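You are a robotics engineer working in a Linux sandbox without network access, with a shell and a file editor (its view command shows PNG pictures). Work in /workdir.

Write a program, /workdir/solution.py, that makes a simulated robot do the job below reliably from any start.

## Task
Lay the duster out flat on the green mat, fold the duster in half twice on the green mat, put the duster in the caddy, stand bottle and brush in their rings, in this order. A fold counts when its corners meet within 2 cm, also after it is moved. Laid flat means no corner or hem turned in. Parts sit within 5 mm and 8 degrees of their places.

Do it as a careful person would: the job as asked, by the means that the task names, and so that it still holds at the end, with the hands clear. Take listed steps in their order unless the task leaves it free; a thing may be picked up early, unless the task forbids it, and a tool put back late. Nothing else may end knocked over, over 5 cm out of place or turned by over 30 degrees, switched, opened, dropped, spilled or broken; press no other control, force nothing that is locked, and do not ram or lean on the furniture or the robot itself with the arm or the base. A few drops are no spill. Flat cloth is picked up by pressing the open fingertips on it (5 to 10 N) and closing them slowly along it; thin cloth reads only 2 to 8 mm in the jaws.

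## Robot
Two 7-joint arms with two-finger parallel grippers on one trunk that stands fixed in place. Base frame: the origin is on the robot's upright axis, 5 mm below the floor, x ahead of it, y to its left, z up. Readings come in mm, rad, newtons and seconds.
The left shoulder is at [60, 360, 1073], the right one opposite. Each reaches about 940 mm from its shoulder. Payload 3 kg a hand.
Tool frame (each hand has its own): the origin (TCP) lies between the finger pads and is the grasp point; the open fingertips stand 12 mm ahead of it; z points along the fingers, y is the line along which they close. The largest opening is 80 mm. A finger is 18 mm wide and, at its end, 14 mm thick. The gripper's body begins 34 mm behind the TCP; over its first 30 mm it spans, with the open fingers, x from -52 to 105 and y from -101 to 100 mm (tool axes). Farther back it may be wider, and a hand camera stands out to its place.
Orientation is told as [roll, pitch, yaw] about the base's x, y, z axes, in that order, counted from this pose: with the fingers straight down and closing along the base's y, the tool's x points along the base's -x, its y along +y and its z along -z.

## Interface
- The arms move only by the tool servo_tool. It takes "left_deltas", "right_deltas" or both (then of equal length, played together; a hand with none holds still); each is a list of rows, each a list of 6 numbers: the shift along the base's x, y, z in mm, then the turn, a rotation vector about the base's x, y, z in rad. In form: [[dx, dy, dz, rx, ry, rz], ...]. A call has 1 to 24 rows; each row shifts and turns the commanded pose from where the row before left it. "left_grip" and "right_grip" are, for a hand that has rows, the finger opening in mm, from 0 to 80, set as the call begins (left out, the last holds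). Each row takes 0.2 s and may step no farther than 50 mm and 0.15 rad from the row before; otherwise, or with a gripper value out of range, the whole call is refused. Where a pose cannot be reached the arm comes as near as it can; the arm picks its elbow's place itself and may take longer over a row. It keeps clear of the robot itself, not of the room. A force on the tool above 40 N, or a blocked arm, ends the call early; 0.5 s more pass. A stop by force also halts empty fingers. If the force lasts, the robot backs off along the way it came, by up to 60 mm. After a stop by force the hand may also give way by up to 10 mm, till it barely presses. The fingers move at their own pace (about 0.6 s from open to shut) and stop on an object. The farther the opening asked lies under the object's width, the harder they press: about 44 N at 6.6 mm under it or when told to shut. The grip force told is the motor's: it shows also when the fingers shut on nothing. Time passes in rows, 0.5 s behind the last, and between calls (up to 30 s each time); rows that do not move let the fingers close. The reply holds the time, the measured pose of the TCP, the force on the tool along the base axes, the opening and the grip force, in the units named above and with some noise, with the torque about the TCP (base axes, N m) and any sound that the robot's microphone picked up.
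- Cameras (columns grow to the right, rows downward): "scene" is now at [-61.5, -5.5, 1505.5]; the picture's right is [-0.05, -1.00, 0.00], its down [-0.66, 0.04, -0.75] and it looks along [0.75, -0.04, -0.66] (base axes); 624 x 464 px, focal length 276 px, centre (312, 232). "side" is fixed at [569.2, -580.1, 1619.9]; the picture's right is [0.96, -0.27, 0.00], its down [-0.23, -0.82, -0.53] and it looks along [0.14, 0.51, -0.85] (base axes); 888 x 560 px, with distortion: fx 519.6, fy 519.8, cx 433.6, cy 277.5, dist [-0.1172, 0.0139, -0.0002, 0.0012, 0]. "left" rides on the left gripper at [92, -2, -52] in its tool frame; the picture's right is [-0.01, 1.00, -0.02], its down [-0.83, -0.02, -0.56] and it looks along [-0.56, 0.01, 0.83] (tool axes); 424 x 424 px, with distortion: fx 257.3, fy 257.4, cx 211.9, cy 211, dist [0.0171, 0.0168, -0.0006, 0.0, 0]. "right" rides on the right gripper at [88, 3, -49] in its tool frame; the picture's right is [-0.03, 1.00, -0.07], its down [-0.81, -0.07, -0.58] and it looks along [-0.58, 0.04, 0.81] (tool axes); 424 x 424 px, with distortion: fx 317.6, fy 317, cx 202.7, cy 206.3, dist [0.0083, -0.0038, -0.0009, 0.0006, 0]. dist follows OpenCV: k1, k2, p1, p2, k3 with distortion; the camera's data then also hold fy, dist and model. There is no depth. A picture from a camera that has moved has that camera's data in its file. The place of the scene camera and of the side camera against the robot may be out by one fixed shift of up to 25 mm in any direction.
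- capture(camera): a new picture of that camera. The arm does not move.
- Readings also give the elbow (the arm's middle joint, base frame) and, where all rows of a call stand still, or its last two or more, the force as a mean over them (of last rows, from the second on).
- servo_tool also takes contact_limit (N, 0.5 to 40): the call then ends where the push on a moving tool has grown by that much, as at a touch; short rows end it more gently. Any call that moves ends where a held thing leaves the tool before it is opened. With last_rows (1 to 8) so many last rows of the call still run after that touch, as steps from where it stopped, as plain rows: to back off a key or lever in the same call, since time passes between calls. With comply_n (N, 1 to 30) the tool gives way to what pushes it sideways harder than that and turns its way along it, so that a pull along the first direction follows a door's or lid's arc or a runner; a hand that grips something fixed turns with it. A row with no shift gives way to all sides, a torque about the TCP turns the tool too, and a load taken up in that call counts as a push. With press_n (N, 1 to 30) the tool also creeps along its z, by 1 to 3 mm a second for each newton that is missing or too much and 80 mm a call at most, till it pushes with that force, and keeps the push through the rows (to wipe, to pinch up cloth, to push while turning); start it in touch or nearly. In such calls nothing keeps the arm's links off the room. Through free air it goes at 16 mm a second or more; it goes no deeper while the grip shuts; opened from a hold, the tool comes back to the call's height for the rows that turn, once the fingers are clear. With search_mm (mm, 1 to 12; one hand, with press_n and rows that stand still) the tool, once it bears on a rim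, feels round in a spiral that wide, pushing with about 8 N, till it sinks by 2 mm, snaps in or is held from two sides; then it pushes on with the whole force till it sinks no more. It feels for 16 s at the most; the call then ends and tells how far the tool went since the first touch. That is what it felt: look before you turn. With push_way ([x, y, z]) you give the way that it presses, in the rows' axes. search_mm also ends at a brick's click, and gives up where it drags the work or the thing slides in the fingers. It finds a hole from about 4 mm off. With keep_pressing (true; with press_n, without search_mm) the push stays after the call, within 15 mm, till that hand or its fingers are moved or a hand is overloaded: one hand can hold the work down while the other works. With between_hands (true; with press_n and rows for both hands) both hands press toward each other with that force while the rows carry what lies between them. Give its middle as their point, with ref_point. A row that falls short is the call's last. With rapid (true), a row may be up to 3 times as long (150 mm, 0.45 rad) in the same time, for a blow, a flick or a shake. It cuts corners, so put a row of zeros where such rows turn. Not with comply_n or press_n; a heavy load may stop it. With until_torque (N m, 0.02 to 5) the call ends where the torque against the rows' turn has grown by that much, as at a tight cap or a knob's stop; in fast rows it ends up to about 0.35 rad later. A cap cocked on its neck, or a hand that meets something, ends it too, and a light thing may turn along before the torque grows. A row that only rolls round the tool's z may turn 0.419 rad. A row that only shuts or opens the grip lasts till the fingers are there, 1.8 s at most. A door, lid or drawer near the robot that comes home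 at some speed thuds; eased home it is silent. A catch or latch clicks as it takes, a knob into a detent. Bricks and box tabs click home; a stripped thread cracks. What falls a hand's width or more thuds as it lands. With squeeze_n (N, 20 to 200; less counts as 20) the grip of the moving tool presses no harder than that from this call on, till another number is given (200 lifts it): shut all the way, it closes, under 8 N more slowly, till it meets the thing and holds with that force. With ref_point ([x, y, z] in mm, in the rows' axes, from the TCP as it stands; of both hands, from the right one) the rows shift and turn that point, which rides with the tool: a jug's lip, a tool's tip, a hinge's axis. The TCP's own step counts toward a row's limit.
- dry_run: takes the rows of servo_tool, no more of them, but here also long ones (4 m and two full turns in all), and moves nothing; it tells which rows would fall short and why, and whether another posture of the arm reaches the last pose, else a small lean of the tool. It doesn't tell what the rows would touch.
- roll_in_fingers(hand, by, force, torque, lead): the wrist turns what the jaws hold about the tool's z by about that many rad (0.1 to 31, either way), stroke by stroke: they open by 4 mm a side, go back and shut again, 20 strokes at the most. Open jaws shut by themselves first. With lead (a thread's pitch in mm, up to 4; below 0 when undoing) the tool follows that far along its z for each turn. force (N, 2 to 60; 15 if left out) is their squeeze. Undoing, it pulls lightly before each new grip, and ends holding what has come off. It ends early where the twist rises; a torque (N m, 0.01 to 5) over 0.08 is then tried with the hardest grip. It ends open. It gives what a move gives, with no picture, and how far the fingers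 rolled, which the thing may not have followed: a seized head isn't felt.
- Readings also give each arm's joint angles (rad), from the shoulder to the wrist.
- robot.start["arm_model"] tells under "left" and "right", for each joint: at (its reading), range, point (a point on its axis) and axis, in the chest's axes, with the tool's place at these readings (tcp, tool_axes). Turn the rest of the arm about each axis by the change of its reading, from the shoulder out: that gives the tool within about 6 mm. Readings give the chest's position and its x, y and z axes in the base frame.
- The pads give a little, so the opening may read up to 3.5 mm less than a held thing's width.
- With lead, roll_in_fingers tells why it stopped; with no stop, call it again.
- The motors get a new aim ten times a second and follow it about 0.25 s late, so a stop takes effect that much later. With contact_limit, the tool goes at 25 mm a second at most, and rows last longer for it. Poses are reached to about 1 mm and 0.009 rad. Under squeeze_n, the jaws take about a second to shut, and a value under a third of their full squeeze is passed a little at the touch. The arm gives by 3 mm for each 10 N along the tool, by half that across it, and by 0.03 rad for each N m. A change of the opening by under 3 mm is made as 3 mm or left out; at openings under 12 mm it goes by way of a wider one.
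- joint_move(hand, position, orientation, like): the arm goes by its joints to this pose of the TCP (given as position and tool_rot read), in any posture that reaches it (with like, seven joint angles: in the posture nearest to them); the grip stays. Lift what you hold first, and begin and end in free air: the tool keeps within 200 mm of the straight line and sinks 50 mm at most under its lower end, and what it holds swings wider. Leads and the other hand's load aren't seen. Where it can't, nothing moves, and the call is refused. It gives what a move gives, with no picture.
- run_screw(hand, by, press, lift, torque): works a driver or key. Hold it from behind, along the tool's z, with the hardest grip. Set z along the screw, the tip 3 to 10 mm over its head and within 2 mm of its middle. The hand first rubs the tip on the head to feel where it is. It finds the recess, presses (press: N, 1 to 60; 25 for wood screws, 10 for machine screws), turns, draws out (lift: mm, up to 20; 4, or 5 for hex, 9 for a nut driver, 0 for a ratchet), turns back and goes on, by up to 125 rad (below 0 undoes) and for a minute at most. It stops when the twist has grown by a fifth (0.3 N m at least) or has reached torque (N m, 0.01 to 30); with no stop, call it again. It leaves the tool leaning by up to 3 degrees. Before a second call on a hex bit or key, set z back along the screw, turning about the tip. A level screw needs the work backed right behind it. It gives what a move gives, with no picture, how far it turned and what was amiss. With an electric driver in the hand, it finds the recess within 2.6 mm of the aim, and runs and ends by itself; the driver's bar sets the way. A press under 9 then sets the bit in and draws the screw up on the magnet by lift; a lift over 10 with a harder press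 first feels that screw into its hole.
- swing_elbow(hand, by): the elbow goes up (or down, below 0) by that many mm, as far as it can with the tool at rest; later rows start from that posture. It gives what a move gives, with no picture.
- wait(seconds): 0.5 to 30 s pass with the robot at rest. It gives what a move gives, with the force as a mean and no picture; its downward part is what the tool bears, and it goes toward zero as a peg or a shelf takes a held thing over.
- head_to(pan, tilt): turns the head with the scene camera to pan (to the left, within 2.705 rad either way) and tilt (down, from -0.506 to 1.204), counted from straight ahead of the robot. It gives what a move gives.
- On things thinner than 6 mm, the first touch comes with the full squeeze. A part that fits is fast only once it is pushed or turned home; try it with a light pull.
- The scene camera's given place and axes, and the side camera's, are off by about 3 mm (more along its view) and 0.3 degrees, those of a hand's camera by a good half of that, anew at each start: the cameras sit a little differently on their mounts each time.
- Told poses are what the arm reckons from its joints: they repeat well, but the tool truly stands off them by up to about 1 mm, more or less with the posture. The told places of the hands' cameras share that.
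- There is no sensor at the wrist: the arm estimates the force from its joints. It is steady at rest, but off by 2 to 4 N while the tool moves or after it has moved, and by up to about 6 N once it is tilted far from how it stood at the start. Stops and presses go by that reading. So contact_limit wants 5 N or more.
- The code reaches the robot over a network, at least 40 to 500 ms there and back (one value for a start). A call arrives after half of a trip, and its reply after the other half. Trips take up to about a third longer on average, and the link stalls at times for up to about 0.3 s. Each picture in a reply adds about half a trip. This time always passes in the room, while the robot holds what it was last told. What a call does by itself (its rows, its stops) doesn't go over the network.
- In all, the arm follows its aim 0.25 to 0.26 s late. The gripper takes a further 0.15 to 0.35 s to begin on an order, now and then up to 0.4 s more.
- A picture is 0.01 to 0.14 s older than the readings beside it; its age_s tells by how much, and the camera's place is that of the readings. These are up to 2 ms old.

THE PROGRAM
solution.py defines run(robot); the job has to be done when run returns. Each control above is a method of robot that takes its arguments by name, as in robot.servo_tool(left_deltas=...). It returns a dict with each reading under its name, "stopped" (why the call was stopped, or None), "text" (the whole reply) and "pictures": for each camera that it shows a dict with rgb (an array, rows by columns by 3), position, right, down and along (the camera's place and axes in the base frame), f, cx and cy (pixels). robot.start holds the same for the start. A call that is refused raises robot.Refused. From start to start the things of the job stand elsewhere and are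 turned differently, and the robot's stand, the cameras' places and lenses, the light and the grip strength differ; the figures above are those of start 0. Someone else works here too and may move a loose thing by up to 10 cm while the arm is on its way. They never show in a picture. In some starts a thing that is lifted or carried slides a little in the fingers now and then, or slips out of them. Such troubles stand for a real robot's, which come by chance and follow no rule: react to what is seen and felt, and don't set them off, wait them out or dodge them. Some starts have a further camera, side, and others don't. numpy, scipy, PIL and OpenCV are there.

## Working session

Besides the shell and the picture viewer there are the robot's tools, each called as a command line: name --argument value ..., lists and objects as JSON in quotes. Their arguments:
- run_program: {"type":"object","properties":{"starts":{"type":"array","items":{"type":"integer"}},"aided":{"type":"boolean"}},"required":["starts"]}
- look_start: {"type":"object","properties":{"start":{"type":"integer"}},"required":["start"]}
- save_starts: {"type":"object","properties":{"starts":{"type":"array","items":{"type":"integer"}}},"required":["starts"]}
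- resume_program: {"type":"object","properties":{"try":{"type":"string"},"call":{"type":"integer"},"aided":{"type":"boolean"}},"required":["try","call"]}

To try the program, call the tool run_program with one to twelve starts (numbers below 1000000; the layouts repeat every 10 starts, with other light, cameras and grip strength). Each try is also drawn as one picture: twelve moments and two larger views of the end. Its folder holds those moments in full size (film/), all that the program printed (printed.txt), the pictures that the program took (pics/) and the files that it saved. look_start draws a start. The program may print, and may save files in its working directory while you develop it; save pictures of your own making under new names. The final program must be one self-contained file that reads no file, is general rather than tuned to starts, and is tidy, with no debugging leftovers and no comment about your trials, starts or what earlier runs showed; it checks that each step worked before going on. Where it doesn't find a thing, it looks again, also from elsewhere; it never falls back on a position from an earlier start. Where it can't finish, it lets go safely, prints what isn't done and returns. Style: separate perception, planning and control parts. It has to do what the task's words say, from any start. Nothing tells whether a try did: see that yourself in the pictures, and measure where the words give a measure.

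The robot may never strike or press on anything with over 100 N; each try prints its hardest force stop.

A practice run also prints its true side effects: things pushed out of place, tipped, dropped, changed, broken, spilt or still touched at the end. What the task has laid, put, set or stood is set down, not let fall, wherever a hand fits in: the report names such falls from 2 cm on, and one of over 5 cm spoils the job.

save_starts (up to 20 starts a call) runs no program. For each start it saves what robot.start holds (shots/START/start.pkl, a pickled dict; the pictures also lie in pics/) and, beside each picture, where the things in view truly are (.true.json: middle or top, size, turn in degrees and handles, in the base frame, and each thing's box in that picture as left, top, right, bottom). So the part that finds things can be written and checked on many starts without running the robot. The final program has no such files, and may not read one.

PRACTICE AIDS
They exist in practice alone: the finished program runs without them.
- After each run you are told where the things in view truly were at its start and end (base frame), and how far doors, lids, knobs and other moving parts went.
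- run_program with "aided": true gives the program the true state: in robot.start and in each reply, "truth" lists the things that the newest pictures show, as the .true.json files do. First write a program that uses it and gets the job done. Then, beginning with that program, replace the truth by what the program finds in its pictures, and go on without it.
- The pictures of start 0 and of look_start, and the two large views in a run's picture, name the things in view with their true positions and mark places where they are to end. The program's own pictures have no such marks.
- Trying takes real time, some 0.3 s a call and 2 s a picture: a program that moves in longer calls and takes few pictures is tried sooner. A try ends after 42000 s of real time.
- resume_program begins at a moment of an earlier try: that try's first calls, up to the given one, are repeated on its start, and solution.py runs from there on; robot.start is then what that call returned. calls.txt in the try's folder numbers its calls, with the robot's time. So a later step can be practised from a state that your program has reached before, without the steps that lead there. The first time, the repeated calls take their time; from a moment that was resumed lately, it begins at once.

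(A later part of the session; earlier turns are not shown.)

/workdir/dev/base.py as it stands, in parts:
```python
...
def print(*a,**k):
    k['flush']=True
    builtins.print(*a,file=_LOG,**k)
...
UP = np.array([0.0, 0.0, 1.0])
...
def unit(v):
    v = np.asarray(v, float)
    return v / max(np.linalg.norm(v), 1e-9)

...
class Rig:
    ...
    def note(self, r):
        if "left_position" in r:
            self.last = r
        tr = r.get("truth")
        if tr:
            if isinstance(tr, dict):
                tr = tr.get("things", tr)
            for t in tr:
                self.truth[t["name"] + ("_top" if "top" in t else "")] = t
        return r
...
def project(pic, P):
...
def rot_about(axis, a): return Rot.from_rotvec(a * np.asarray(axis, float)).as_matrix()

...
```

View /workdir/tmp/a.png

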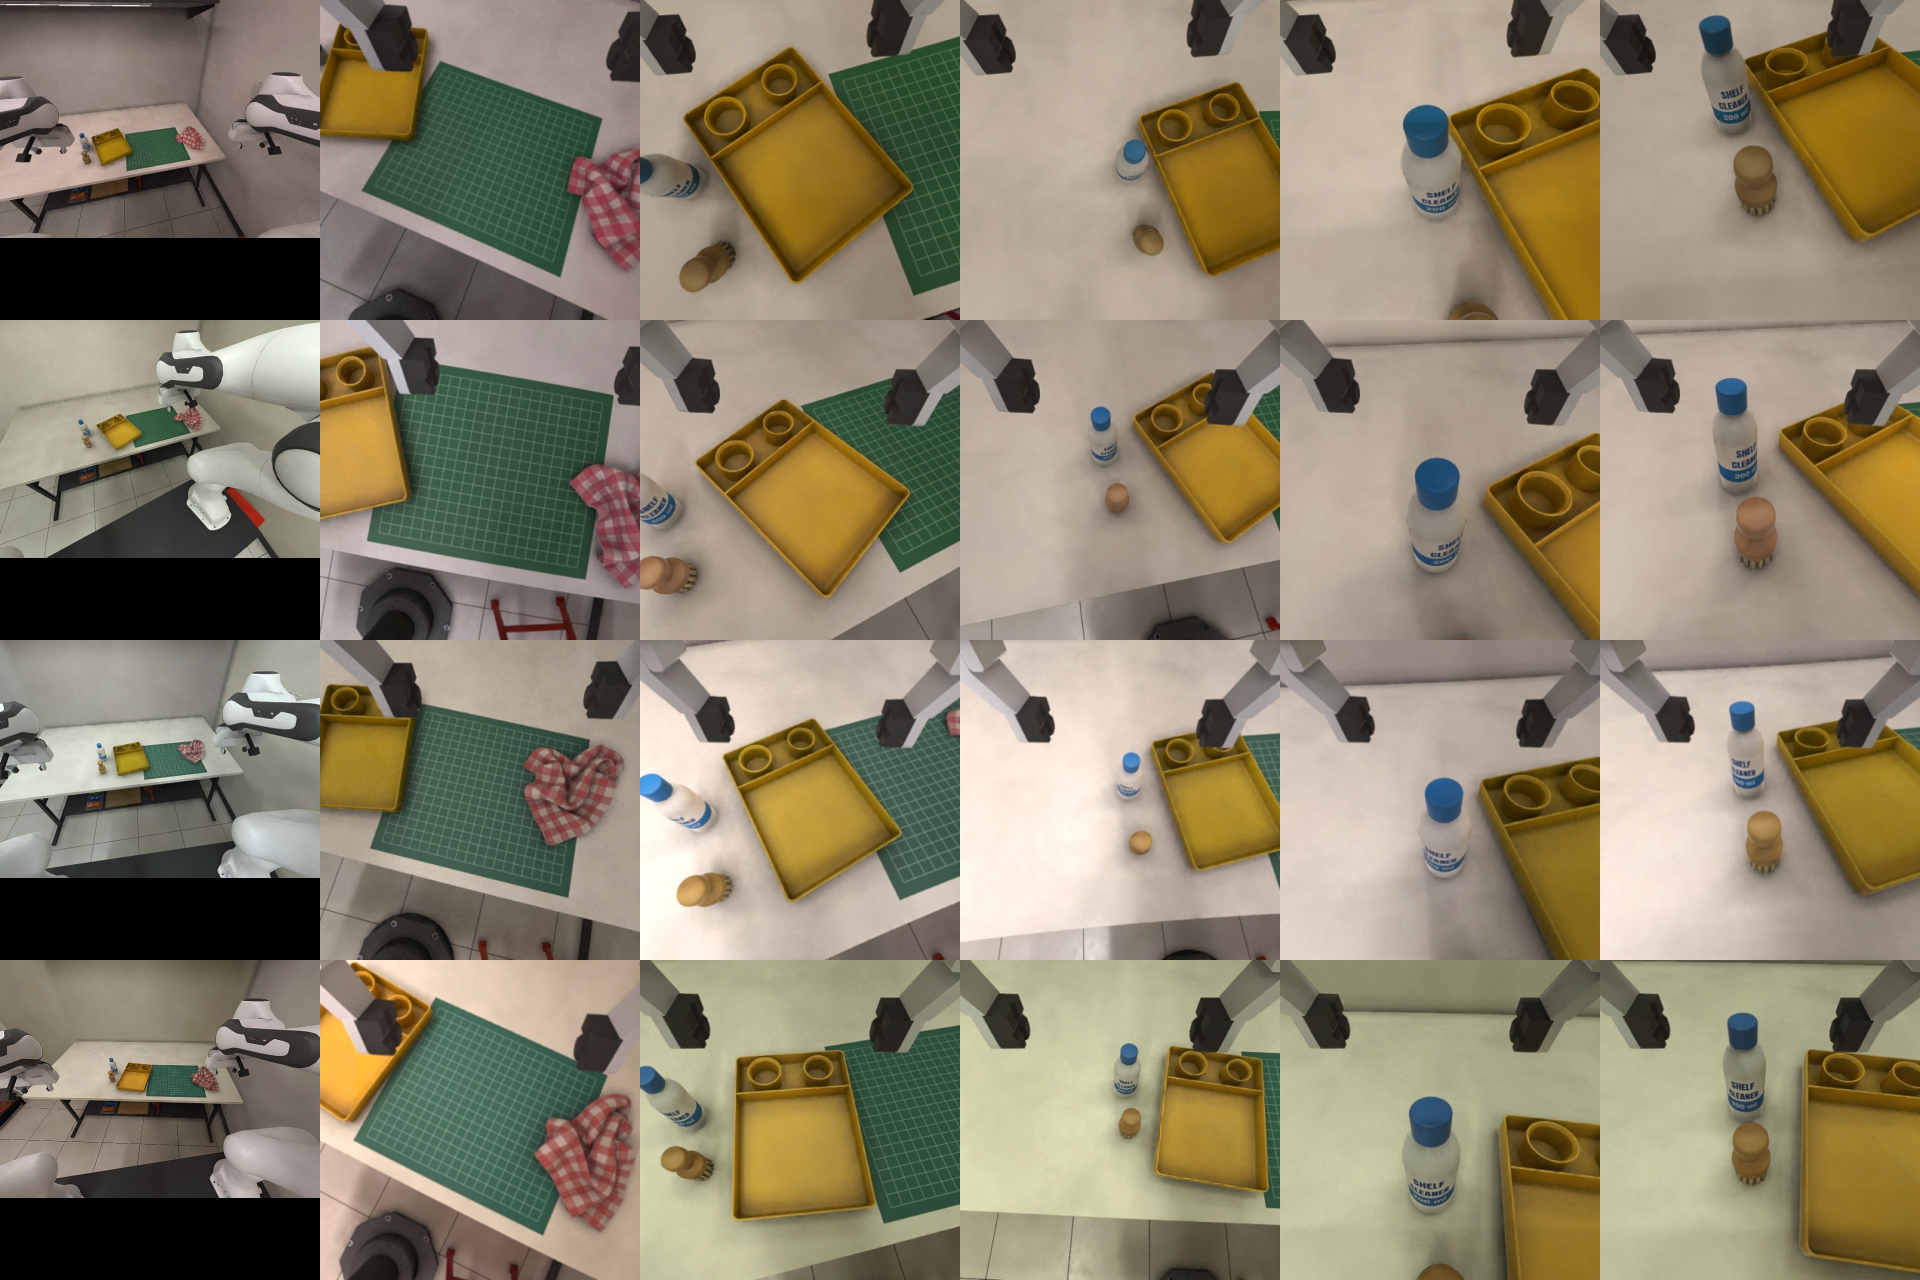

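```bash
cd /workdir; cat > /tmp/t2.py <<'EOF'
import os,sys,glob; os.chdir('/workdir/tmp')
exec(open('/workdir/dev/base.py').read()); del print
np.set_printoptions(precision=2)
def white(rgb):
    a=cv2.blur(rgb.astype(np.float32),(5,5)).reshape(-1,3)+1
    v=a.min(1); sel=(v>np.percentile(v,75))&(a.max(1)<250)
    return np.median(a[sel],0)
def chroma(rgb,w):
    l=np.log((cv2.GaussianBlur(rgb.astype(np.float32),(0,0),0.8)+4)/w)
    return l[...,0]-l[...,1], l[...,1]-l[...,2], l.mean(-1)
canvas=np.zeros((900,700,3),np.uint8)
for d in sorted(glob.glob('/workdir/runs/020_*')):
    D=pickle.load(open(d+'/data.pkl','rb')); T=D['truth']; zt=T['green mat_top']['top'][2]
    out=[]
    for name,k,c,r,col in (('mat','mat',T['green mat_top']['top'],50,(0,255,0)),('mat','scene',T['green mat_top']['top'],40,(0,160,0)),('cad','caddy',T['caddy']['centre'],80,(0,255,255)),('du','mat2',T['duster']['centre'],45,(0,0,255)),
         ('cap','bottle',np.array(T['shelf cleaner bottle']['centre'])+[0,0,65],8,(255,100,0)),('br','brush',np.array(T['round shelf brush']['centre'])+[0,0,25],8,(255,0,255)),('tab','things',np.array(T['caddy']['centre'])+[0,330,-20],60,(255,255,255))):
        pic=D[k][0]; w=white(pic['rgb']); a,b,l=chroma(pic['rgb'],w)
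        P=np.array(c)+np.random.uniform(-r,r,(400,3))*[1,1,0]; uv=project(pic,P).round().astype(int).clip(0,423)
        A,B,L=(x[uv[:,1],uv[:,0]] for x in (a,b,l))
        for x,y in zip(A,B): cv2.circle(canvas,(int(450+300*x),int(700-300*y)),0,col)
        out.append(f"{name} {np.median(A):.2f},{np.median(B):.2f},{np.median(L):.2f}")
    print(d[-2:],*out,sep=' | ')
cv2.line(canvas,(450,0),(450,900),(80,80,80));cv2.line(canvas,(0,700),(700,700),(80,80,80))
cv2.imwrite('a.png',canvas)
EOF
python /tmp/t2.py
```

```text
10 | mat -0.47,0.25,-0.78 | mat -0.51,0.29,-0.94 | cad 0.08,0.91,-0.48 | du 0.35,0.10,-0.46 | cap -0.70,-0.46,-0.65 | br 0.22,0.43,-0.43 | tab -0.01,-0.00,0.04
13 | mat -0.41,-0.02,-0.75 | mat -0.58,0.05,-1.03 | cad 0.17,0.77,-0.07 | du 0.35,0.09,-0.32 | cap -0.72,-0.50,-0.72 | br 0.28,0.15,-0.26 | tab -0.00,-0.00,0.05
30 | mat -0.53,0.28,-0.84 | mat -0.57,0.37,-0.99 | cad 0.18,0.76,-0.39 | du 0.27,0.10,-0.50 | cap -0.72,-0.50,-0.82 | br 0.14,0.37,-0.40 | tab 0.00,-0.00,0.03
31 | mat -0.53,0.25,-0.73 | mat -0.58,0.26,-0.75 | cad 0.19,1.10,-0.65 | du 0.45,-0.10,-0.49 | cap -0.97,-0.38,-1.08 | br 0.13,0.34,-0.50 | tab 0.00,-0.00,0.03
32 | mat -0.37,0.15,-0.77 | mat -0.38,0.19,-0.83 | cad 0.20,0.44,-0.36 | du 0.36,0.05,-0.54 | cap -0.98,-0.32,-0.76 | br 0.17,0.32,-0.44 | tab -0.00,-0.00,0.04
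33 | mat -0.46,0.23,-0.76 | mat -0.56,0.27,-0.95 | cad 0.18,0.85,-0.37 | du 0.36,-0.06,-0.43 | cap -0.92,-0.47,-0.97 | br 0.20,0.21,-0.42 | tab 0.00,-0.00,0.04
34 | mat -0.48,0.07,-0.72 | mat -0.56,0.11,-0.83 | cad 0.10,0.70,-0.51 | du 0.27,0.06,-0.64 | cap -0.58,-0.62,-0.83 | br 0.19,0.44,-0.61 | tab -0.03,-0.00,0.06
35 | mat -0.38,0.10,-0.67 | mat -0.41,0.15,-0.74 | cad 0.13,0.82,-0.53 | du 0.38,-0.03,-0.69 | cap -0.84,-0.48,-0.96 | br 0.16,0.40,-0.57 | tab -0.02,0.00,0.05
36 | mat -0.52,0.41,-0.82 | mat -0.60,0.50,-0.96 | cad 0.07,0.65,-0.30 | du 0.33,0.06,-0.63 | cap -0.92,-0.39,-0.85 | br 0.15,0.22,-0.43 | tab -0.01,-0.00,0.04
37 | mat -0.31,0.05,-0.66 | mat -0.38,0.10,-0.75 | cad 0.13,1.10,-0.54 | du 0.32,0.03,-0.61 | cap -0.79,-0.45,-1.05 | br 0.23,0.43,-0.48 | tab -0.00,-0.00,0.06
38 | mat -0.34,0.03,-0.78 | mat -0.40,0.09,-0.82 | cad 0.15,0.95,-0.52 | du 0.38,0.14,-0.55 | cap -0.74,-0.43,-0.90 | br 0.16,0.40,-0.47 | tab -0.00,-0.00,0.03
39 | mat -0.48,0.06,-0.67 | mat -0.58,0.13,-0.79 | cad 0.19,0.62,-0.37 | du 0.38,-0.03,-0.64 | cap -0.54,-0.53,-0.82 | br 0.21,0.37,-0.56 | tab 0.00,-0.00,0.04
```

View /workdir/tmp/a.png

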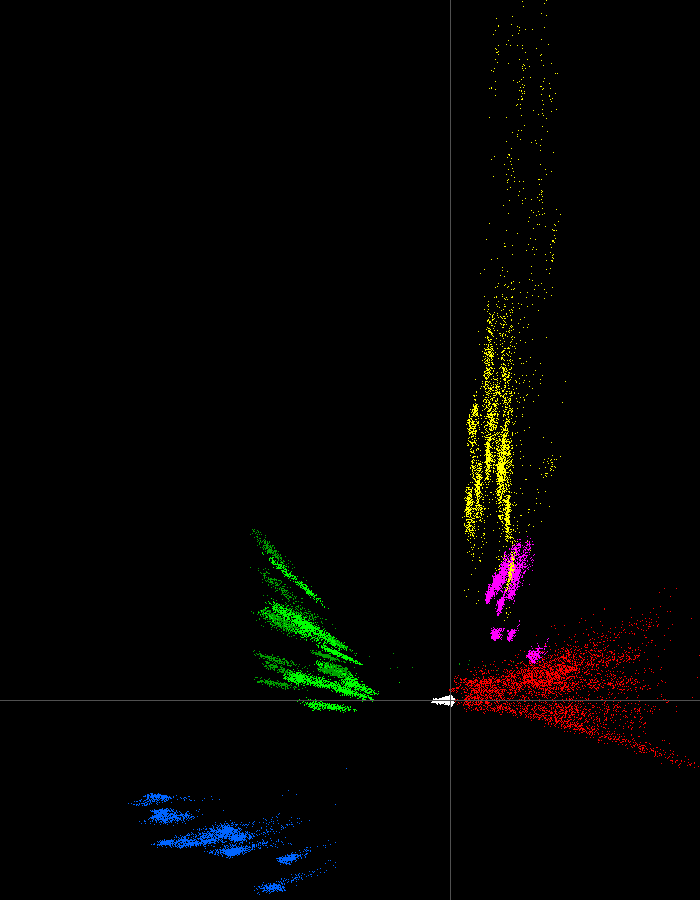

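```bash
cd /workdir; cat > /tmp/t3.py <<'EOF'
import os,sys,glob; os.chdir('/workdir/tmp')
exec(open('/workdir/dev/base.py').read()); del print
def samp(pic,P):
    uv=project(pic,P).astype(np.float32); return cv2.remap(np.ascontiguousarray(pic['rgb']),uv[...,0],uv[...,1],cv2.INTER_CUBIC).astype(np.float32)
Ds=[pickle.load(open(d+'/data.pkl','rb')) for d in sorted(glob.glob('/workdir/runs/020_*'))]
ims=[]
for z in (40,):
    acc=0
    for D in Ds:
        T=D['truth']['caddy']; a=np.radians(T['yaw']+90); c=np.array(T['centre'])+[0,0,z-20]
        x,y=np.meshgrid(np.arange(160,-160,-.5),np.arange(120,-120,-.5),indexing='ij')
        acc=acc+samp(D['caddy'][0],c+np.stack([x,y,0*x],-1)@rot_about(UP,a).T)
    im=(acc/len(Ds)).astype(np.uint8)
    for k in range(0,640,40): im[k,:12]=0
    for k in range(0,480,40): im[:12,k]=0
    ims.append(im)
pic=json.load(open(sorted(glob.glob('/workdir/runs/014_start18/pics/*right.json'))[-1])); 
pic['rgb']=cv2.imread(sorted(glob.glob('/workdir/runs/014_start18/pics/*right.png'))[-1])[...,::-1].copy()
for pic,c in ((pic,[771,434,742]),(pic,[642,387,742]),(Ds[5]['brush'][0],[681,102,747]),(Ds[5]['brush'][0],[786,93,747])):
    c=np.array(c,float); d=unit((c-pic['position'])*[1,1,0]); v=np.cross(UP,d)
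    z,y=np.meshgrid(np.arange(150,-10,-.25),np.arange(40,-40,-.25),indexing='ij')
    im=samp(pic,c+z[...,None]*UP+y[...,None]*v).clip(0,255).astype(np.uint8)
    for k in range(0,640,40): im[k,::4]=0; cv2.putText(im,str(150-k//4),(0,k),0,0.4,(255,0,0))
    for k in range(0,320,40): im[::4,k]=0
    ims.append(im)
cv2.imwrite('a.png',np.hstack(ims)[...,::-1])
EOF
python /tmp/t3.py
```

```text
(no output)
```

View /workdir/tmp/a.png

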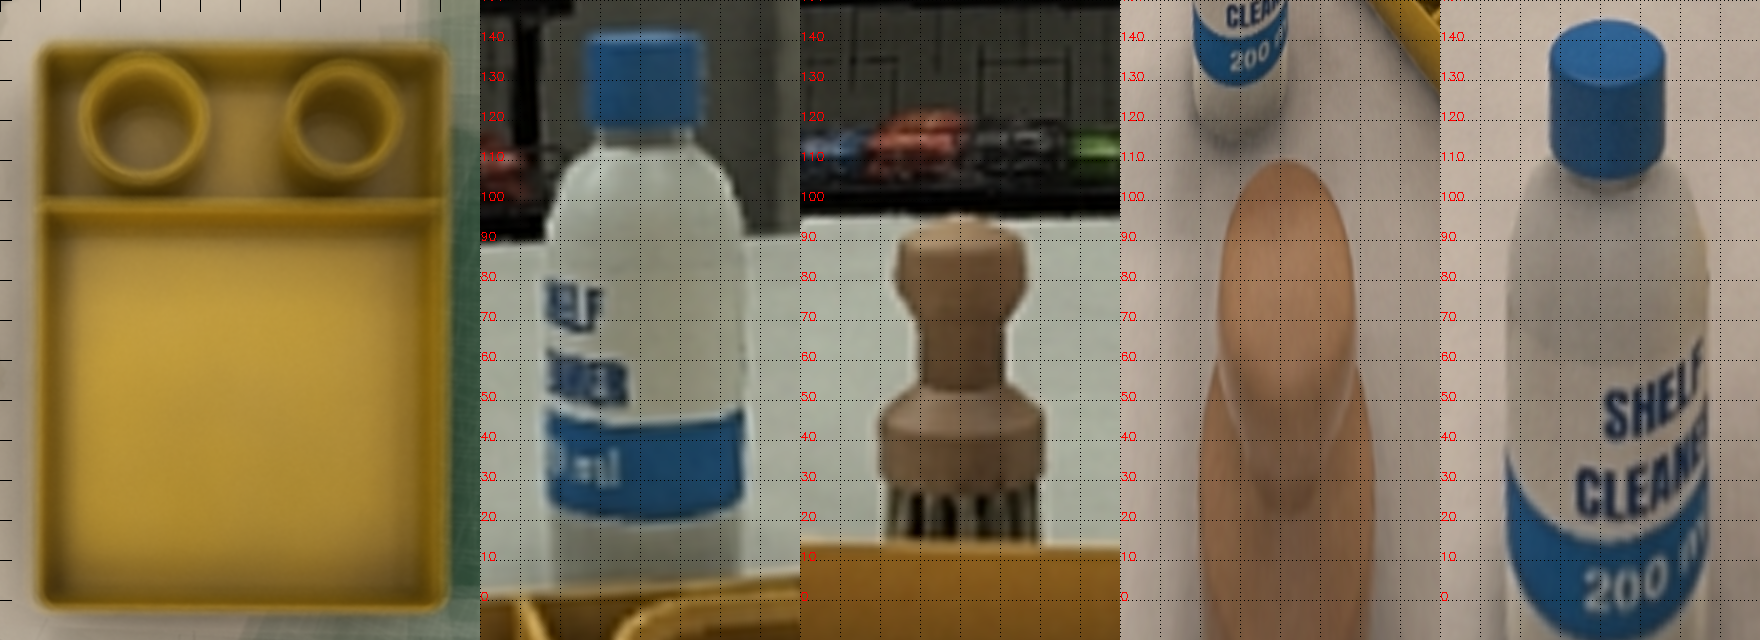

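```bash
mkdir -p /workdir/src; cd /workdir/src; cat > p1_geometry.py <<'EOF'
"""Spread a duster on the mat, fold it twice, stow it in the caddy and stand bottle and brush in their rings.

Lengths are in mm and angles in rad. Once the table has been surveyed, everything is reckoned in the work
frame: origin in the middle of the mat, x away from the table's near edge, y to the left, z up.
"""
from collections import namedtuple

import cv2
import numpy as np
from scipy.ndimage import map_coordinates
from scipy.optimize import least_squares
from scipy.spatial.transform import Rotation

HANDS = ("left", "right")
SIDE = {"left": 1.0, "right": -1.0}
AHEAD, LEFT, UP = np.eye(3)
FINGERS_DOWN = np.diag([-1.0, 1.0, -1.0])
FINGERTIP = 12.0
WIDE_OPEN = 80.0

CADDY_HALF = np.array([145.0, 105.0])
CADDY_RIM = 35.0
CADDY_FLOOR = 4.0
BAY_OFFSET = 40.0
RING_HEIGHT = 40.0

Pose = namedtuple("Pose", "point axes")
Place = namedtuple("Place", "centre yaw")
Ring = namedtuple("Ring", "centre radius")
Caddy = namedtuple("Caddy", "centre yaw bay rings")
Table = namedtuple("Table", "edge mat_half")
# outline: (height, radius) along the part that has the given colour; the grip is at grip_height.
Part = namedtuple("Part", "name colour outline height radius grip_height grip_width")

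BOTTLE = Part("bottle", "blue", ((119, 15), (142, 14.5)), 142.0, 24.5, 126.0, 30.0)
BRUSH = Part("brush", "wood", ((30, 21), (46, 21), (54, 11), (68, 11), (78, 16.5), (89, 16), (95, 9)),
             96.0, 21.0, 82.0, 33.0)


class Setback(Exception):
    """A step did not go as planned."""


# ----------------------------------------------------------------------------------------------------------------
# Geometry
# ----------------------------------------------------------------------------------------------------------------

def length(vector):
    return np.linalg.norm(vector, axis=-1)


def unit(vector):
    return np.asarray(vector, float) / max(length(vector), 1e-9)


def at(point, height=0.0):
    return np.array([point[0], point[1], height], float)


def heading(vector):
    return np.arctan2(vector[1], vector[0])


def towards(angle):
    return np.array([np.cos(angle), np.sin(angle)])


def wrap(angle, period=2 * np.pi):
    return (angle + period / 2) % period - period / 2


def spin(points, angle):
    """Turns points of the plane about its origin."""
    return np.asarray(points, float) @ np.array([towards(angle), towards(angle + np.pi / 2)])


def turn(axis, angle):
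    return Rotation.from_rotvec(angle * unit(axis)).as_matrix()


def upright(yaw):
    """Fingers down and closing across the heading yaw, with the camera behind them."""
    return turn(UP, yaw) @ FINGERS_DOWN


def box_points(xs, ys, zs):
    return np.array(np.meshgrid(xs, ys, zs), float).reshape(3, -1).T


def fit_line(points):
    """A point on the line through the points, and its direction."""
    dx, dy, x, y = cv2.fitLine(np.float32(points), cv2.DIST_HUBER, 0, 0.01, 0.01).ravel()
    return np.array([x, y], float), np.array([dx, dy], float)


def crossing(first, second):
    along = np.linalg.lstsq(np.c_[first[1], -second[1]], second[0] - first[0], rcond=None)[0][0]
    return first[0] + along * first[1]


def off_line(points, line):
    return (points - line[0]) @ spin(line[1], np.pi / 2)


class Frame:
    """A frame that is shifted against the robot's base and turned about the vertical."""

    def __init__(self, origin, yaw):
        self.origin, self.yaw, self.axes = np.asarray(origin, float), yaw, turn(UP, yaw)

    def from_base(self, point):
        return (np.asarray(point, float) - self.origin) @ self.axes

    def to_base(self, point):
        return self.origin + self.axes @ point


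EOF
cat > p2_perception.py <<'EOF'
# ----------------------------------------------------------------------------------------------------------------
# Perception
# ----------------------------------------------------------------------------------------------------------------

def table_white(rgb):
    """The colour that the pale table top has in this picture."""
    pixels = cv2.blur(np.float32(rgb), (5, 5)).reshape(-1, 3)
    pixels = pixels[pixels.max(axis=1) <= max(248, pixels.max(axis=1).min())]
    paleness = pixels.min(axis=1)
    return np.median(pixels[paleness >= np.percentile(paleness, 75)], axis=0) + 4


class View:
    """A picture with its camera. Blockers are point clouds whose hulls hide the scene."""

    def __init__(self, picture, frame, white, blockers=()):
        self.picture, self.white = picture, white
        self.eye = frame.from_base(picture["position"])
        self.axes = frame.axes.T @ np.c_[picture["right"], picture["down"], picture["along"]]
        self.rgb = cv2.GaussianBlur(np.float32(picture["rgb"]), (0, 0), 0.6)
        self.free = np.ones(self.rgb.shape[:2], np.uint8)
        for points in blockers:
            cv2.fillConvexPoly(self.free, cv2.convexHull(np.int32(self.pixels(points))), 0)

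    def pixels(self, points):
        picture = self.picture
        local = (points - self.eye) @ self.axes
        depth = np.maximum(local[..., 2], 1.0)
        x, y = local[..., 0] / depth, local[..., 1] / depth
        k1, k2, p1, p2, k3 = picture.get("dist", np.zeros(5))
        r2 = np.minimum(x * x + y * y, 3.0)
        scale = 1 + r2 * (k1 + r2 * (k2 + r2 * k3))
        column = x * scale + 2 * p1 * x * y + p2 * (r2 + 2 * x * x)
        row = y * scale + 2 * p2 * x * y + p1 * (r2 + 2 * y * y)
        return np.stack([picture["f"] * column + picture["cx"],
                         picture.get("fy", picture["f"]) * row + picture["cy"]], axis=-1).clip(-5000, 5000)


class Chart:
    """A view redrawn on a level plane, as log colour ratios against the table top. Rows run along x."""

    def __init__(self, view, centre, half, height, cell=1.0):
        self.view, self.height, self.cell = view, height, cell
        self.corner = np.asarray(centre, float)[:2] - half
        xs, ys = (np.arange(0, 2 * h, cell) for h in np.broadcast_to(half, 2))
        self.grid = self.corner + np.stack(np.meshgrid(xs, ys, indexing="ij"), axis=-1)
        pixels = np.float32(view.pixels(np.dstack([self.grid, np.full(self.grid.shape[:2], height)])))
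        self.seen = cv2.remap(view.free, pixels, None, cv2.INTER_NEAREST) > 0
        rgb = cv2.remap(view.rgb, pixels, None, cv2.INTER_LINEAR, borderMode=cv2.BORDER_REPLICATE)
        self.rgb = rgb  #D
        red, green, blue = np.log((rgb + 4) / view.white).transpose(2, 0, 1)
        self.redness, self.yellowness, self.light = red - green, green - blue, (red + green) / 2

    def mask(self, colour):
        red, yellow = self.redness, self.yellowness
        return self.seen & {
            "green": (red < -0.16) & (yellow > 0.3 * red - 0.03),
            "yellow": (yellow > 0.36) & (yellow > 1.8 * red) & (red > -0.16),
            "red": (red > 0.2) & (yellow < 0.55 * red + 0.05),
            "blue": (red < -0.25) & (yellow < -0.15),
            "wood": (red > 0.05) & (yellow > 0.03) & (red + yellow > 0.2) & (yellow < 0.8),
        }[colour]

    def morph(self, mask, operation, radius):
        size = 2 * max(1, round(radius / self.cell)) + 1
        disc = cv2.getStructuringElement(cv2.MORPH_ELLIPSE, (size, size))
        return cv2.morphologyEx(np.uint8(mask), operation, disc) > 0

    def outlines(self, mask, least_area):
        """Outer borders of the mask's patches, the largest first."""
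        contours = cv2.findContours(np.uint8(mask), cv2.RETR_EXTERNAL, cv2.CHAIN_APPROX_NONE)[0]
        borders = [self.corner + self.cell * contour[:, 0, ::-1] for contour in contours]
        return sorted((border for border in borders if area(border) >= least_area), key=area, reverse=True)

    def inside(self, polygon):
        cells = np.int32(np.round((polygon - self.corner) / self.cell))[:, ::-1]
        return cv2.fillPoly(np.zeros(self.seen.shape, np.uint8), [np.ascontiguousarray(cells)], 1) > 0

    def sample(self, layer, points):
        return map_coordinates(np.float32(layer), np.moveaxis((points - self.corner) / self.cell, -1, 0), order=1)

    def in_sight(self, points):
        """Which of the points lie clear of the picture's border and of the fingers."""
        return self.sample(self.morph(np.pad(self.seen[1:-1, 1:-1], 1), cv2.MORPH_ERODE, 3), points) > 0.5

    def scale(self, height):
        """How much larger than life the chart draws what lies at that height."""
        return (self.view.eye[2] - self.height) / (self.view.eye[2] - height)

    def drawn(self, points, height):
        """Where the chart draws points that lie at that height."""
        return self.view.eye[:2] + (points - self.view.eye[:2]) * self.scale(height)


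def area(polygon):
    return cv2.contourArea(np.float32(polygon))


def bounding_box(points):
    """The tightest rectangle: its place, turned by 45 degrees at most, and its half sizes."""
    (x, y), _, degrees = cv2.minAreaRect(np.float32(points))
    yaw = wrap(np.radians(degrees), np.pi / 2)
    return Place(np.array([x, y]), yaw), np.ptp(spin(points, -yaw), axis=0) / 2


def rectangle(place, half):
    return place.centre + spin(np.array([[-1, 1], [1, 1], [1, -1], [-1, -1]]) * half, place.yaw)


def spot_patch(view, colour, centre, half, height, least_area):
    """The middle of the largest patch of that colour, or None."""
    chart = Chart(view, centre, half, height, cell=3.0)
    borders = chart.outlines(chart.morph(chart.mask(colour), cv2.MORPH_CLOSE, 6), least_area)
    return bounding_box(borders[0])[0].centre if borders else None


def mat_height(views, centre):
    """The height at which two views draw the mat alike."""
    def mismatch(height, layer, cell):
        first, second = (Chart(view, centre, 240.0, height, cell) for view in views)
        mat = first.morph(first.mask("green") | second.mask("green"), cv2.MORPH_DILATE, 4)
        shared = mat & first.seen & second.seen
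        if shared.sum() < 200:
            return np.inf
        difference = (getattr(first, layer) - getattr(second, layer))[shared]
        return np.abs(difference - np.median(difference)).mean()

    rough = min(np.arange(-120.0, 121.0, 6.0), key=lambda height: mismatch(height, "redness", 4.0))
    return min(rough + np.arange(-8.0, 8.1, 0.5), key=lambda height: mismatch(height, "light", 2.0))


def find_mat(views, centre, height):
    """The mat's place and half sizes, or None."""
    charts = [Chart(view, centre, 340.0, height) for view in views]
    green = np.any([chart.mask("green") for chart in charts], axis=0)
    green = charts[0].morph(charts[0].morph(green, cv2.MORPH_CLOSE, 3), cv2.MORPH_OPEN, 3)
    borders = charts[0].outlines(green, 50000)
    return bounding_box(borders[0]) if borders else None


def find_table_edge(view, mat_half):
    """The x of the table's near edge, which runs along the mat's, or None."""
    chart = Chart(view, (-mat_half[0] - 66, 0), np.array([60.0, mat_half[1]]), 0.0, cell=0.5)
    steps = sum(np.abs(layer[4:] - layer[:-4]) for layer in (chart.light, chart.redness, chart.yellowness))
    profile = np.median(steps * (chart.seen[4:] & chart.seen[:-4]), axis=1)
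    profile -= np.median(profile)
    if profile.max() < 0.02:
        return None
    row = np.flatnonzero(profile > 0.6 * profile.max())[-1]
    rows = np.arange(max(0, row - 8), row + 1)
    return np.average(chart.grid[rows + 2, 0, 0], weights=profile[rows].clip(0) ** 2)


def find_ring(chart, near):
    """The bright circular rim close to that point, and how clearly it shows."""
    spokes = towards(np.linspace(0, 2 * np.pi, 40, endpoint=False)).T
    radii = np.arange(20.0, 38.1, 0.5)
    for reach, step in ((10.0, 1.0), (1.0, 0.25)):
        centres = near + box_points(*[np.arange(-reach, reach + 0.01, step)] * 2, [0])[:, :2]
        light = chart.sample(chart.light, centres[:, None, None] + radii[:, None, None] * spokes)
        ridge = (2 * light[:, 7:-7] - light[:, :-14] - light[:, 14:]).clip(-0.4, 0.4).mean(axis=2)
        best, size = np.unravel_index(ridge.argmax(), ridge.shape)
        near = centres[best]
    return Ring(near, radii[size + 7]), ridge.max()


def find_caddy(view, near):
    """The caddy with its bay and its rings, the wider ring first, or None."""
    chart = Chart(view, near, 300.0, CADDY_RIM)
    borders = chart.outlines(chart.morph(chart.mask("yellow"), cv2.MORPH_CLOSE, 2), 25000)
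    if not borders:
        return None
    border = borders[0][chart.in_sight(borders[0])][::2]
    core = chart.outlines(chart.morph(chart.inside(borders[0]), cv2.MORPH_OPEN, 30), 20000)
    if not core or len(border) < 150:
        return None

    def misfit(guess):
        points, eye = (spin(p - guess[:2], -guess[2]) for p in (border, view.eye[:2]))
        rim = np.array([-CADDY_HALF, CADDY_HALF])
        foot = eye + (rim - eye) * chart.scale(0.0)
        return np.maximum(np.minimum(rim, foot)[0] - points, points - np.maximum(rim, foot)[1]).max(axis=1)

    box = bounding_box(core[0])[0]
    fit = min((least_squares(misfit, [*box.centre, box.yaw + quarter], loss="cauchy", f_scale=2.0,
                             x_scale=[1, 1, 0.01]) for quarter in (0, np.pi / 2)), key=lambda f: f.cost)
    if np.mean(np.abs(fit.fun) < 4) < 0.6:
        return None
    centre, yaw = fit.x[:2], fit.x[2]
    tops = Chart(view, centre, 200.0, RING_HEIGHT, cell=0.7)
    ends = {end: [find_ring(tops, centre + spin((100 * end, y), yaw)) for y in (-50, 50)] for end in (1, -1)}
    end = max(ends, key=lambda e: sum(clarity for _, clarity in ends[e]))
    print("rings", [(spin(r.centre - centre, -yaw), r.radius, round(c, 2)) for r, c in ends[end]], np.median(fit.fun).round(2))  #D
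    rings = sorted((ring for ring, _ in ends[end]), key=lambda ring: -ring.radius)
    return Caddy(centre, yaw, centre - end * BAY_OFFSET * towards(yaw), rings)


def find_part(view, part, near, reach, caddy=None):
    """Where the part stands upright within reach of that point and outside the given caddy, or None."""
    knots = np.array(part.outline, float)
    heights = np.linspace(knots[0, 0], knots[-1, 0], 24)
    radii = np.interp(heights, *knots.T)
    chart = Chart(view, near, reach + 60.0, heights.mean(), cell=0.7)
    mask = chart.mask(part.colour)
    if caddy is not None:
        corners = np.vstack([chart.drawn(rectangle(caddy, CADDY_HALF + 3), z) for z in (0.0, RING_HEIGHT)])
        chart.seen &= ~chart.inside(cv2.convexHull(np.float32(corners))[:, 0])
    fits = []
    for border in chart.outlines(chart.morph(mask & chart.seen, cv2.MORPH_OPEN, 3), 1.6 * radii.max() ** 2)[:6]:
        points = border[chart.in_sight(border)]
        if len(points) < 50 or area(border) > 6000:
            continue

        def misfit(centre, points=points):
            slices = chart.drawn(centre, heights[:, None])
            return (length(points[:, None] - slices) - radii * chart.scale(heights)).min(axis=1)

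        fit = least_squares(misfit, border.mean(axis=0), loss="cauchy", f_scale=1.0)
        fits.append((np.mean(np.abs(fit.fun) < 1.8), tuple(fit.x)))
    print("part", part.name, [(round(s, 2), np.array(c)) for s, c in fits])  #D
    return np.array(max(fits)[1]) if fits and max(fits)[0] > 0.6 else None


EOF
cat > /workdir/dev/test_static.py <<'EOF'
import os,sys,glob,pickle,time,builtins; os.chdir('/workdir/tmp')
exec(open('/workdir/src/p1_geometry.py').read()+open('/workdir/src/p2_perception.py').read())
np.set_printoptions(precision=1,suppress=True,linewidth=220,legacy='1.25')
V='-v' in sys.argv
def print(*a): 
    if V: builtins.print('   ',*a)
def fingers(p,R,w=80):
    return [p+np.vstack([box_points([-13,13],[s*(w/2-3),s*(w/2+19)],[-12,15]),box_points([-13,13],[s*(w/2+5),s*(w/2+50)],[-45])])@R.T for s in (1,-1)]
for d in sorted(glob.glob('/workdir/runs/020_*')):
    D=pickle.load(open(d+'/data.pkl','rb')); T=D['truth']; t0=time.time()
    W={'scene':table_white(D['scene'][0]['rgb']),'r':table_white(D['mat'][0]['rgb']),'l':table_white(D['caddy'][0]['rgb'])}
    def view(k,F):
        pic,m=D[k]
        return View(pic,F,W['scene' if k=='scene' else 'r' if 'mat' in k else 'l'],[F.from_base(x) for x in fingers(*m)] if m else ())
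    F=Frame([0,0,740],0)
    c=spot_patch(view('scene',F),'green',(750,0),np.array([400.,900]),0,30000)
    vs=[view(k,F) for k in('mat','mat2')]
    z=mat_height(vs,c); pl,half=find_mat(vs,c,z)
    F=Frame(F.to_base(at(pl.centre,z)),pl.yaw); m=T['green mat_top']
    e=[find_table_edge(view(k,F),half) for k in ('mat','mat2')]
    cc=spot_patch(view('scene',F),'yellow',(0,300),np.array([210.,500]),20,20000)
    out=[]
    tc=F.from_base(T['caddy']['centre'])[:2]
    for k in ('caddy','things','brush'):
        cd=find_caddy(view(k,F),cc)
        out.append(None if cd is None else np.r_[cd.centre-tc,np.degrees(cd.yaw+F.yaw)-T['caddy']['yaw']-90])
        if k=='caddy': caddy=cd
    for part,name in ((BOTTLE,'shelf cleaner bottle'),(BRUSH,'round shelf brush')):
        t=F.from_base(T[name]['centre'])[:2]
        for k in ('things',part.name):
            p=find_part(view(k,F),part,t+20,200,caddy); out.append(None if p is None else p-t)
    builtins.print(d[-2:],'f',int(D['mat'][0]['f']),int(D['caddy'][0]['f']),'mat',F.origin-m['top'],round(np.degrees(F.yaw)-m['yaw']-90,1),half,'edge',np.array(e),*out,round(time.time()-t0,1))
EOF
python /workdir/dev/test_static.py; python /workdir/dev/test_static.py -v | head -16
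```

```text
10 f 316 319 mat [ 0.8 -3.2  0.5] -0.4 [180.  207.2] edge [-209.8 -210. ] [-1.5 -4.  -0.5] [-0.4 -6.3 -0.4] [-2.4 -6.1 -0.7] None None [-0.1 -4.1] [ 0.5 -3.6] 2.6
13 f 287 277 mat [-5.1 -1.3 -1. ] -0.5 [178.9 209.1] edge [-210.  -209.2] [-4.6 -0.9 -0.2] [-4.2 -3.4 -0.4] None None None [-3.9  0.5] [-2.1 -0.3] 2.1
30 f 320 289 mat [-2.8  0.2  1. ] -0.0 [180.  209.4] edge [-209.1 -210. ] [-0.8 -3.2 -0.4] [ 1.  -5.9 -0.1] [-6.2 -6.2 -0.7] None None [-0.7 -3.7] [-1.3 -3.3] 2.6
31 f 289 296 mat [-1.6 -1.7  3.5] 0.2 [179.7 209.5] edge [-210.2 -209.7] [-5.6 -1.2  0.1] [-3.8 -2.4  0. ] [-9.5 -5.1 -0.3] [-0.3 -1.1] [-3.3 -2.1] [-0.8 -0.3] [-3.3 -1.2] 2.5
32 f 260 304 mat [-0.  -3.2 -2. ] -0.4 [179.7 209.1] edge [-210.  -209.3] [-3.  -5.2 -0.4] [ -3.3 -10.5  -0.5] [ -6.  -11.2  -0.7] None [ 1.4 -4.1] [-2.1 -4.7] [-0.9 -3.5] 2.2
33 f 314 295 mat [ 0.  -3.   1.5] -0.3 [179.5 208.9] edge [-209.3 -209.3] [-7.7 -1.2 -0.5] [-4.9 -4.  -0.1] [ 44.6 -26.9  89.9] None None [-4.2 -0.6] [-3.9 -0.9] 2.2
34 f 307 290 mat [-4.2 -2.4 -1. ] -0.5 [179.8 209.8] edge [-209.5 -209.3] [ 1.2 -3.6 -0.4] [ 1.8 -6.5 -0.4] None None None [ 2.3 -1. ] [ 3.9 -0.8] 1.9
35 f 276 254 mat [-0.5 -1.   2. ] 0.1 [179.4 209.1] edge [-209.8 -209.8] [-2.4 -2.5 -0. ] [-0.6 -6.1 -0.1] [-2.  -6.3 -0.4] None None [-0.9 -3.8] [-1.3 -2.7] 2.1
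36 f 259 284 mat [-0.5  3.  -4.5] -0.2 [180.1 210.3] edge [-210.1 -210. ] [-5.3 -1.6 -0.4] [-4.4 -5.7  0.1] [-4.3 -7.2 -0.6] None [-3.1 -3.3] [-4.9 -2.6] [-3.1 -2.6] 2.1
37 f 335 292 mat [-1.3 -1.5  0. ] -0.2 [178.5 207.8] edge [-209.8 -209.9] [-0.6  0.3 -0.3] [-1.4 -1.9 -0.2] [-4.3 -2.3 -0.7] None None [-2.   0.5] [-1.7  0.6] 2.1
38 f 327 317 mat [-1.5  0.9  3. ] 0.0 [179.4 209.1] edge [-209.7 -209.4] [-1.5 -2.5  0.4] [-0.  -4.7  0.3] [-1.8 -4.6  0. ] None None [ 0.1 -2.3] [-1.8 -1.5] 2.0
39 f 292 270 mat [-0.3 -2.1  2.5] -0.2 [178.7 208.3] edge [-209.1 -208.1] [-6.2 -0.9  0.2] None [-0.6 -4.6 -0.7] None None [-1.9 -1.4] [-0.7 -1.7] 1.9
    rings [(array([103.5, -50.3]), 26.0, 0.4), (array([102. ,  50.7]), 29.5, 0.4)] -0.22
    rings [(array([102.8, -47. ]), 26.0, 0.4), (array([103.1,  53.2]), 30.0, 0.39)] -0.13
    rings [(array([105. , -47.8]), 26.5, 0.39), (array([104.8,  52.4]), 29.5, 0.4)] -0.21
    part bottle [(0.47, array([ 65.6, 506.5]))]
    part bottle [(0.6, array([ 64.2, 506.1]))]
    part brush [(1.0, array([-69.1, 458.1]))]
    part brush [(0.8, array([-68.5, 458.6]))]
10 f 316 319 mat [ 0.8 -3.2  0.5] -0.4 [180.  207.2] edge [-209.8 -210. ] [-1.5 -4.  -0.5] [-0.4 -6.3 -0.4] [-2.4 -6.1 -0.7] None None [-0.1 -4.1] [ 0.5 -3.6] 2.1
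    rings [(array([104.6, -49.4]), 26.0, 0.39), (array([104.3,  51.2]), 29.5, 0.38)] 0.08
    rings [(array([104.2, -46.3]), 26.0, 0.36), (array([104.2,  53.7]), 29.5, 0.35)] -0.35
    part bottle [(0.47, array([ 51.2, 508.3]))]
    part bottle [(0.55, array([ 51.1, 506. ]))]
    part brush [(1.0, array([-58. , 501.3]))]
    part brush [(0.81, array([-56.2, 500.4]))]
13 f 287 277 mat [-5.1 -1.3 -1. ] -0.5 [178.9 209.1] edge [-210.  -209.2] [-4.6 -0.9 -0.2] [-4.2 -3.4 -0.4] None None None [-3.9  0.5] [-2.1 -0.3] 1.8
    rings [(array([101.5, -49. ]), 26.0, 0.4), (array([99.7, 49.5]), 29.5, 0.4)] -1.39
```

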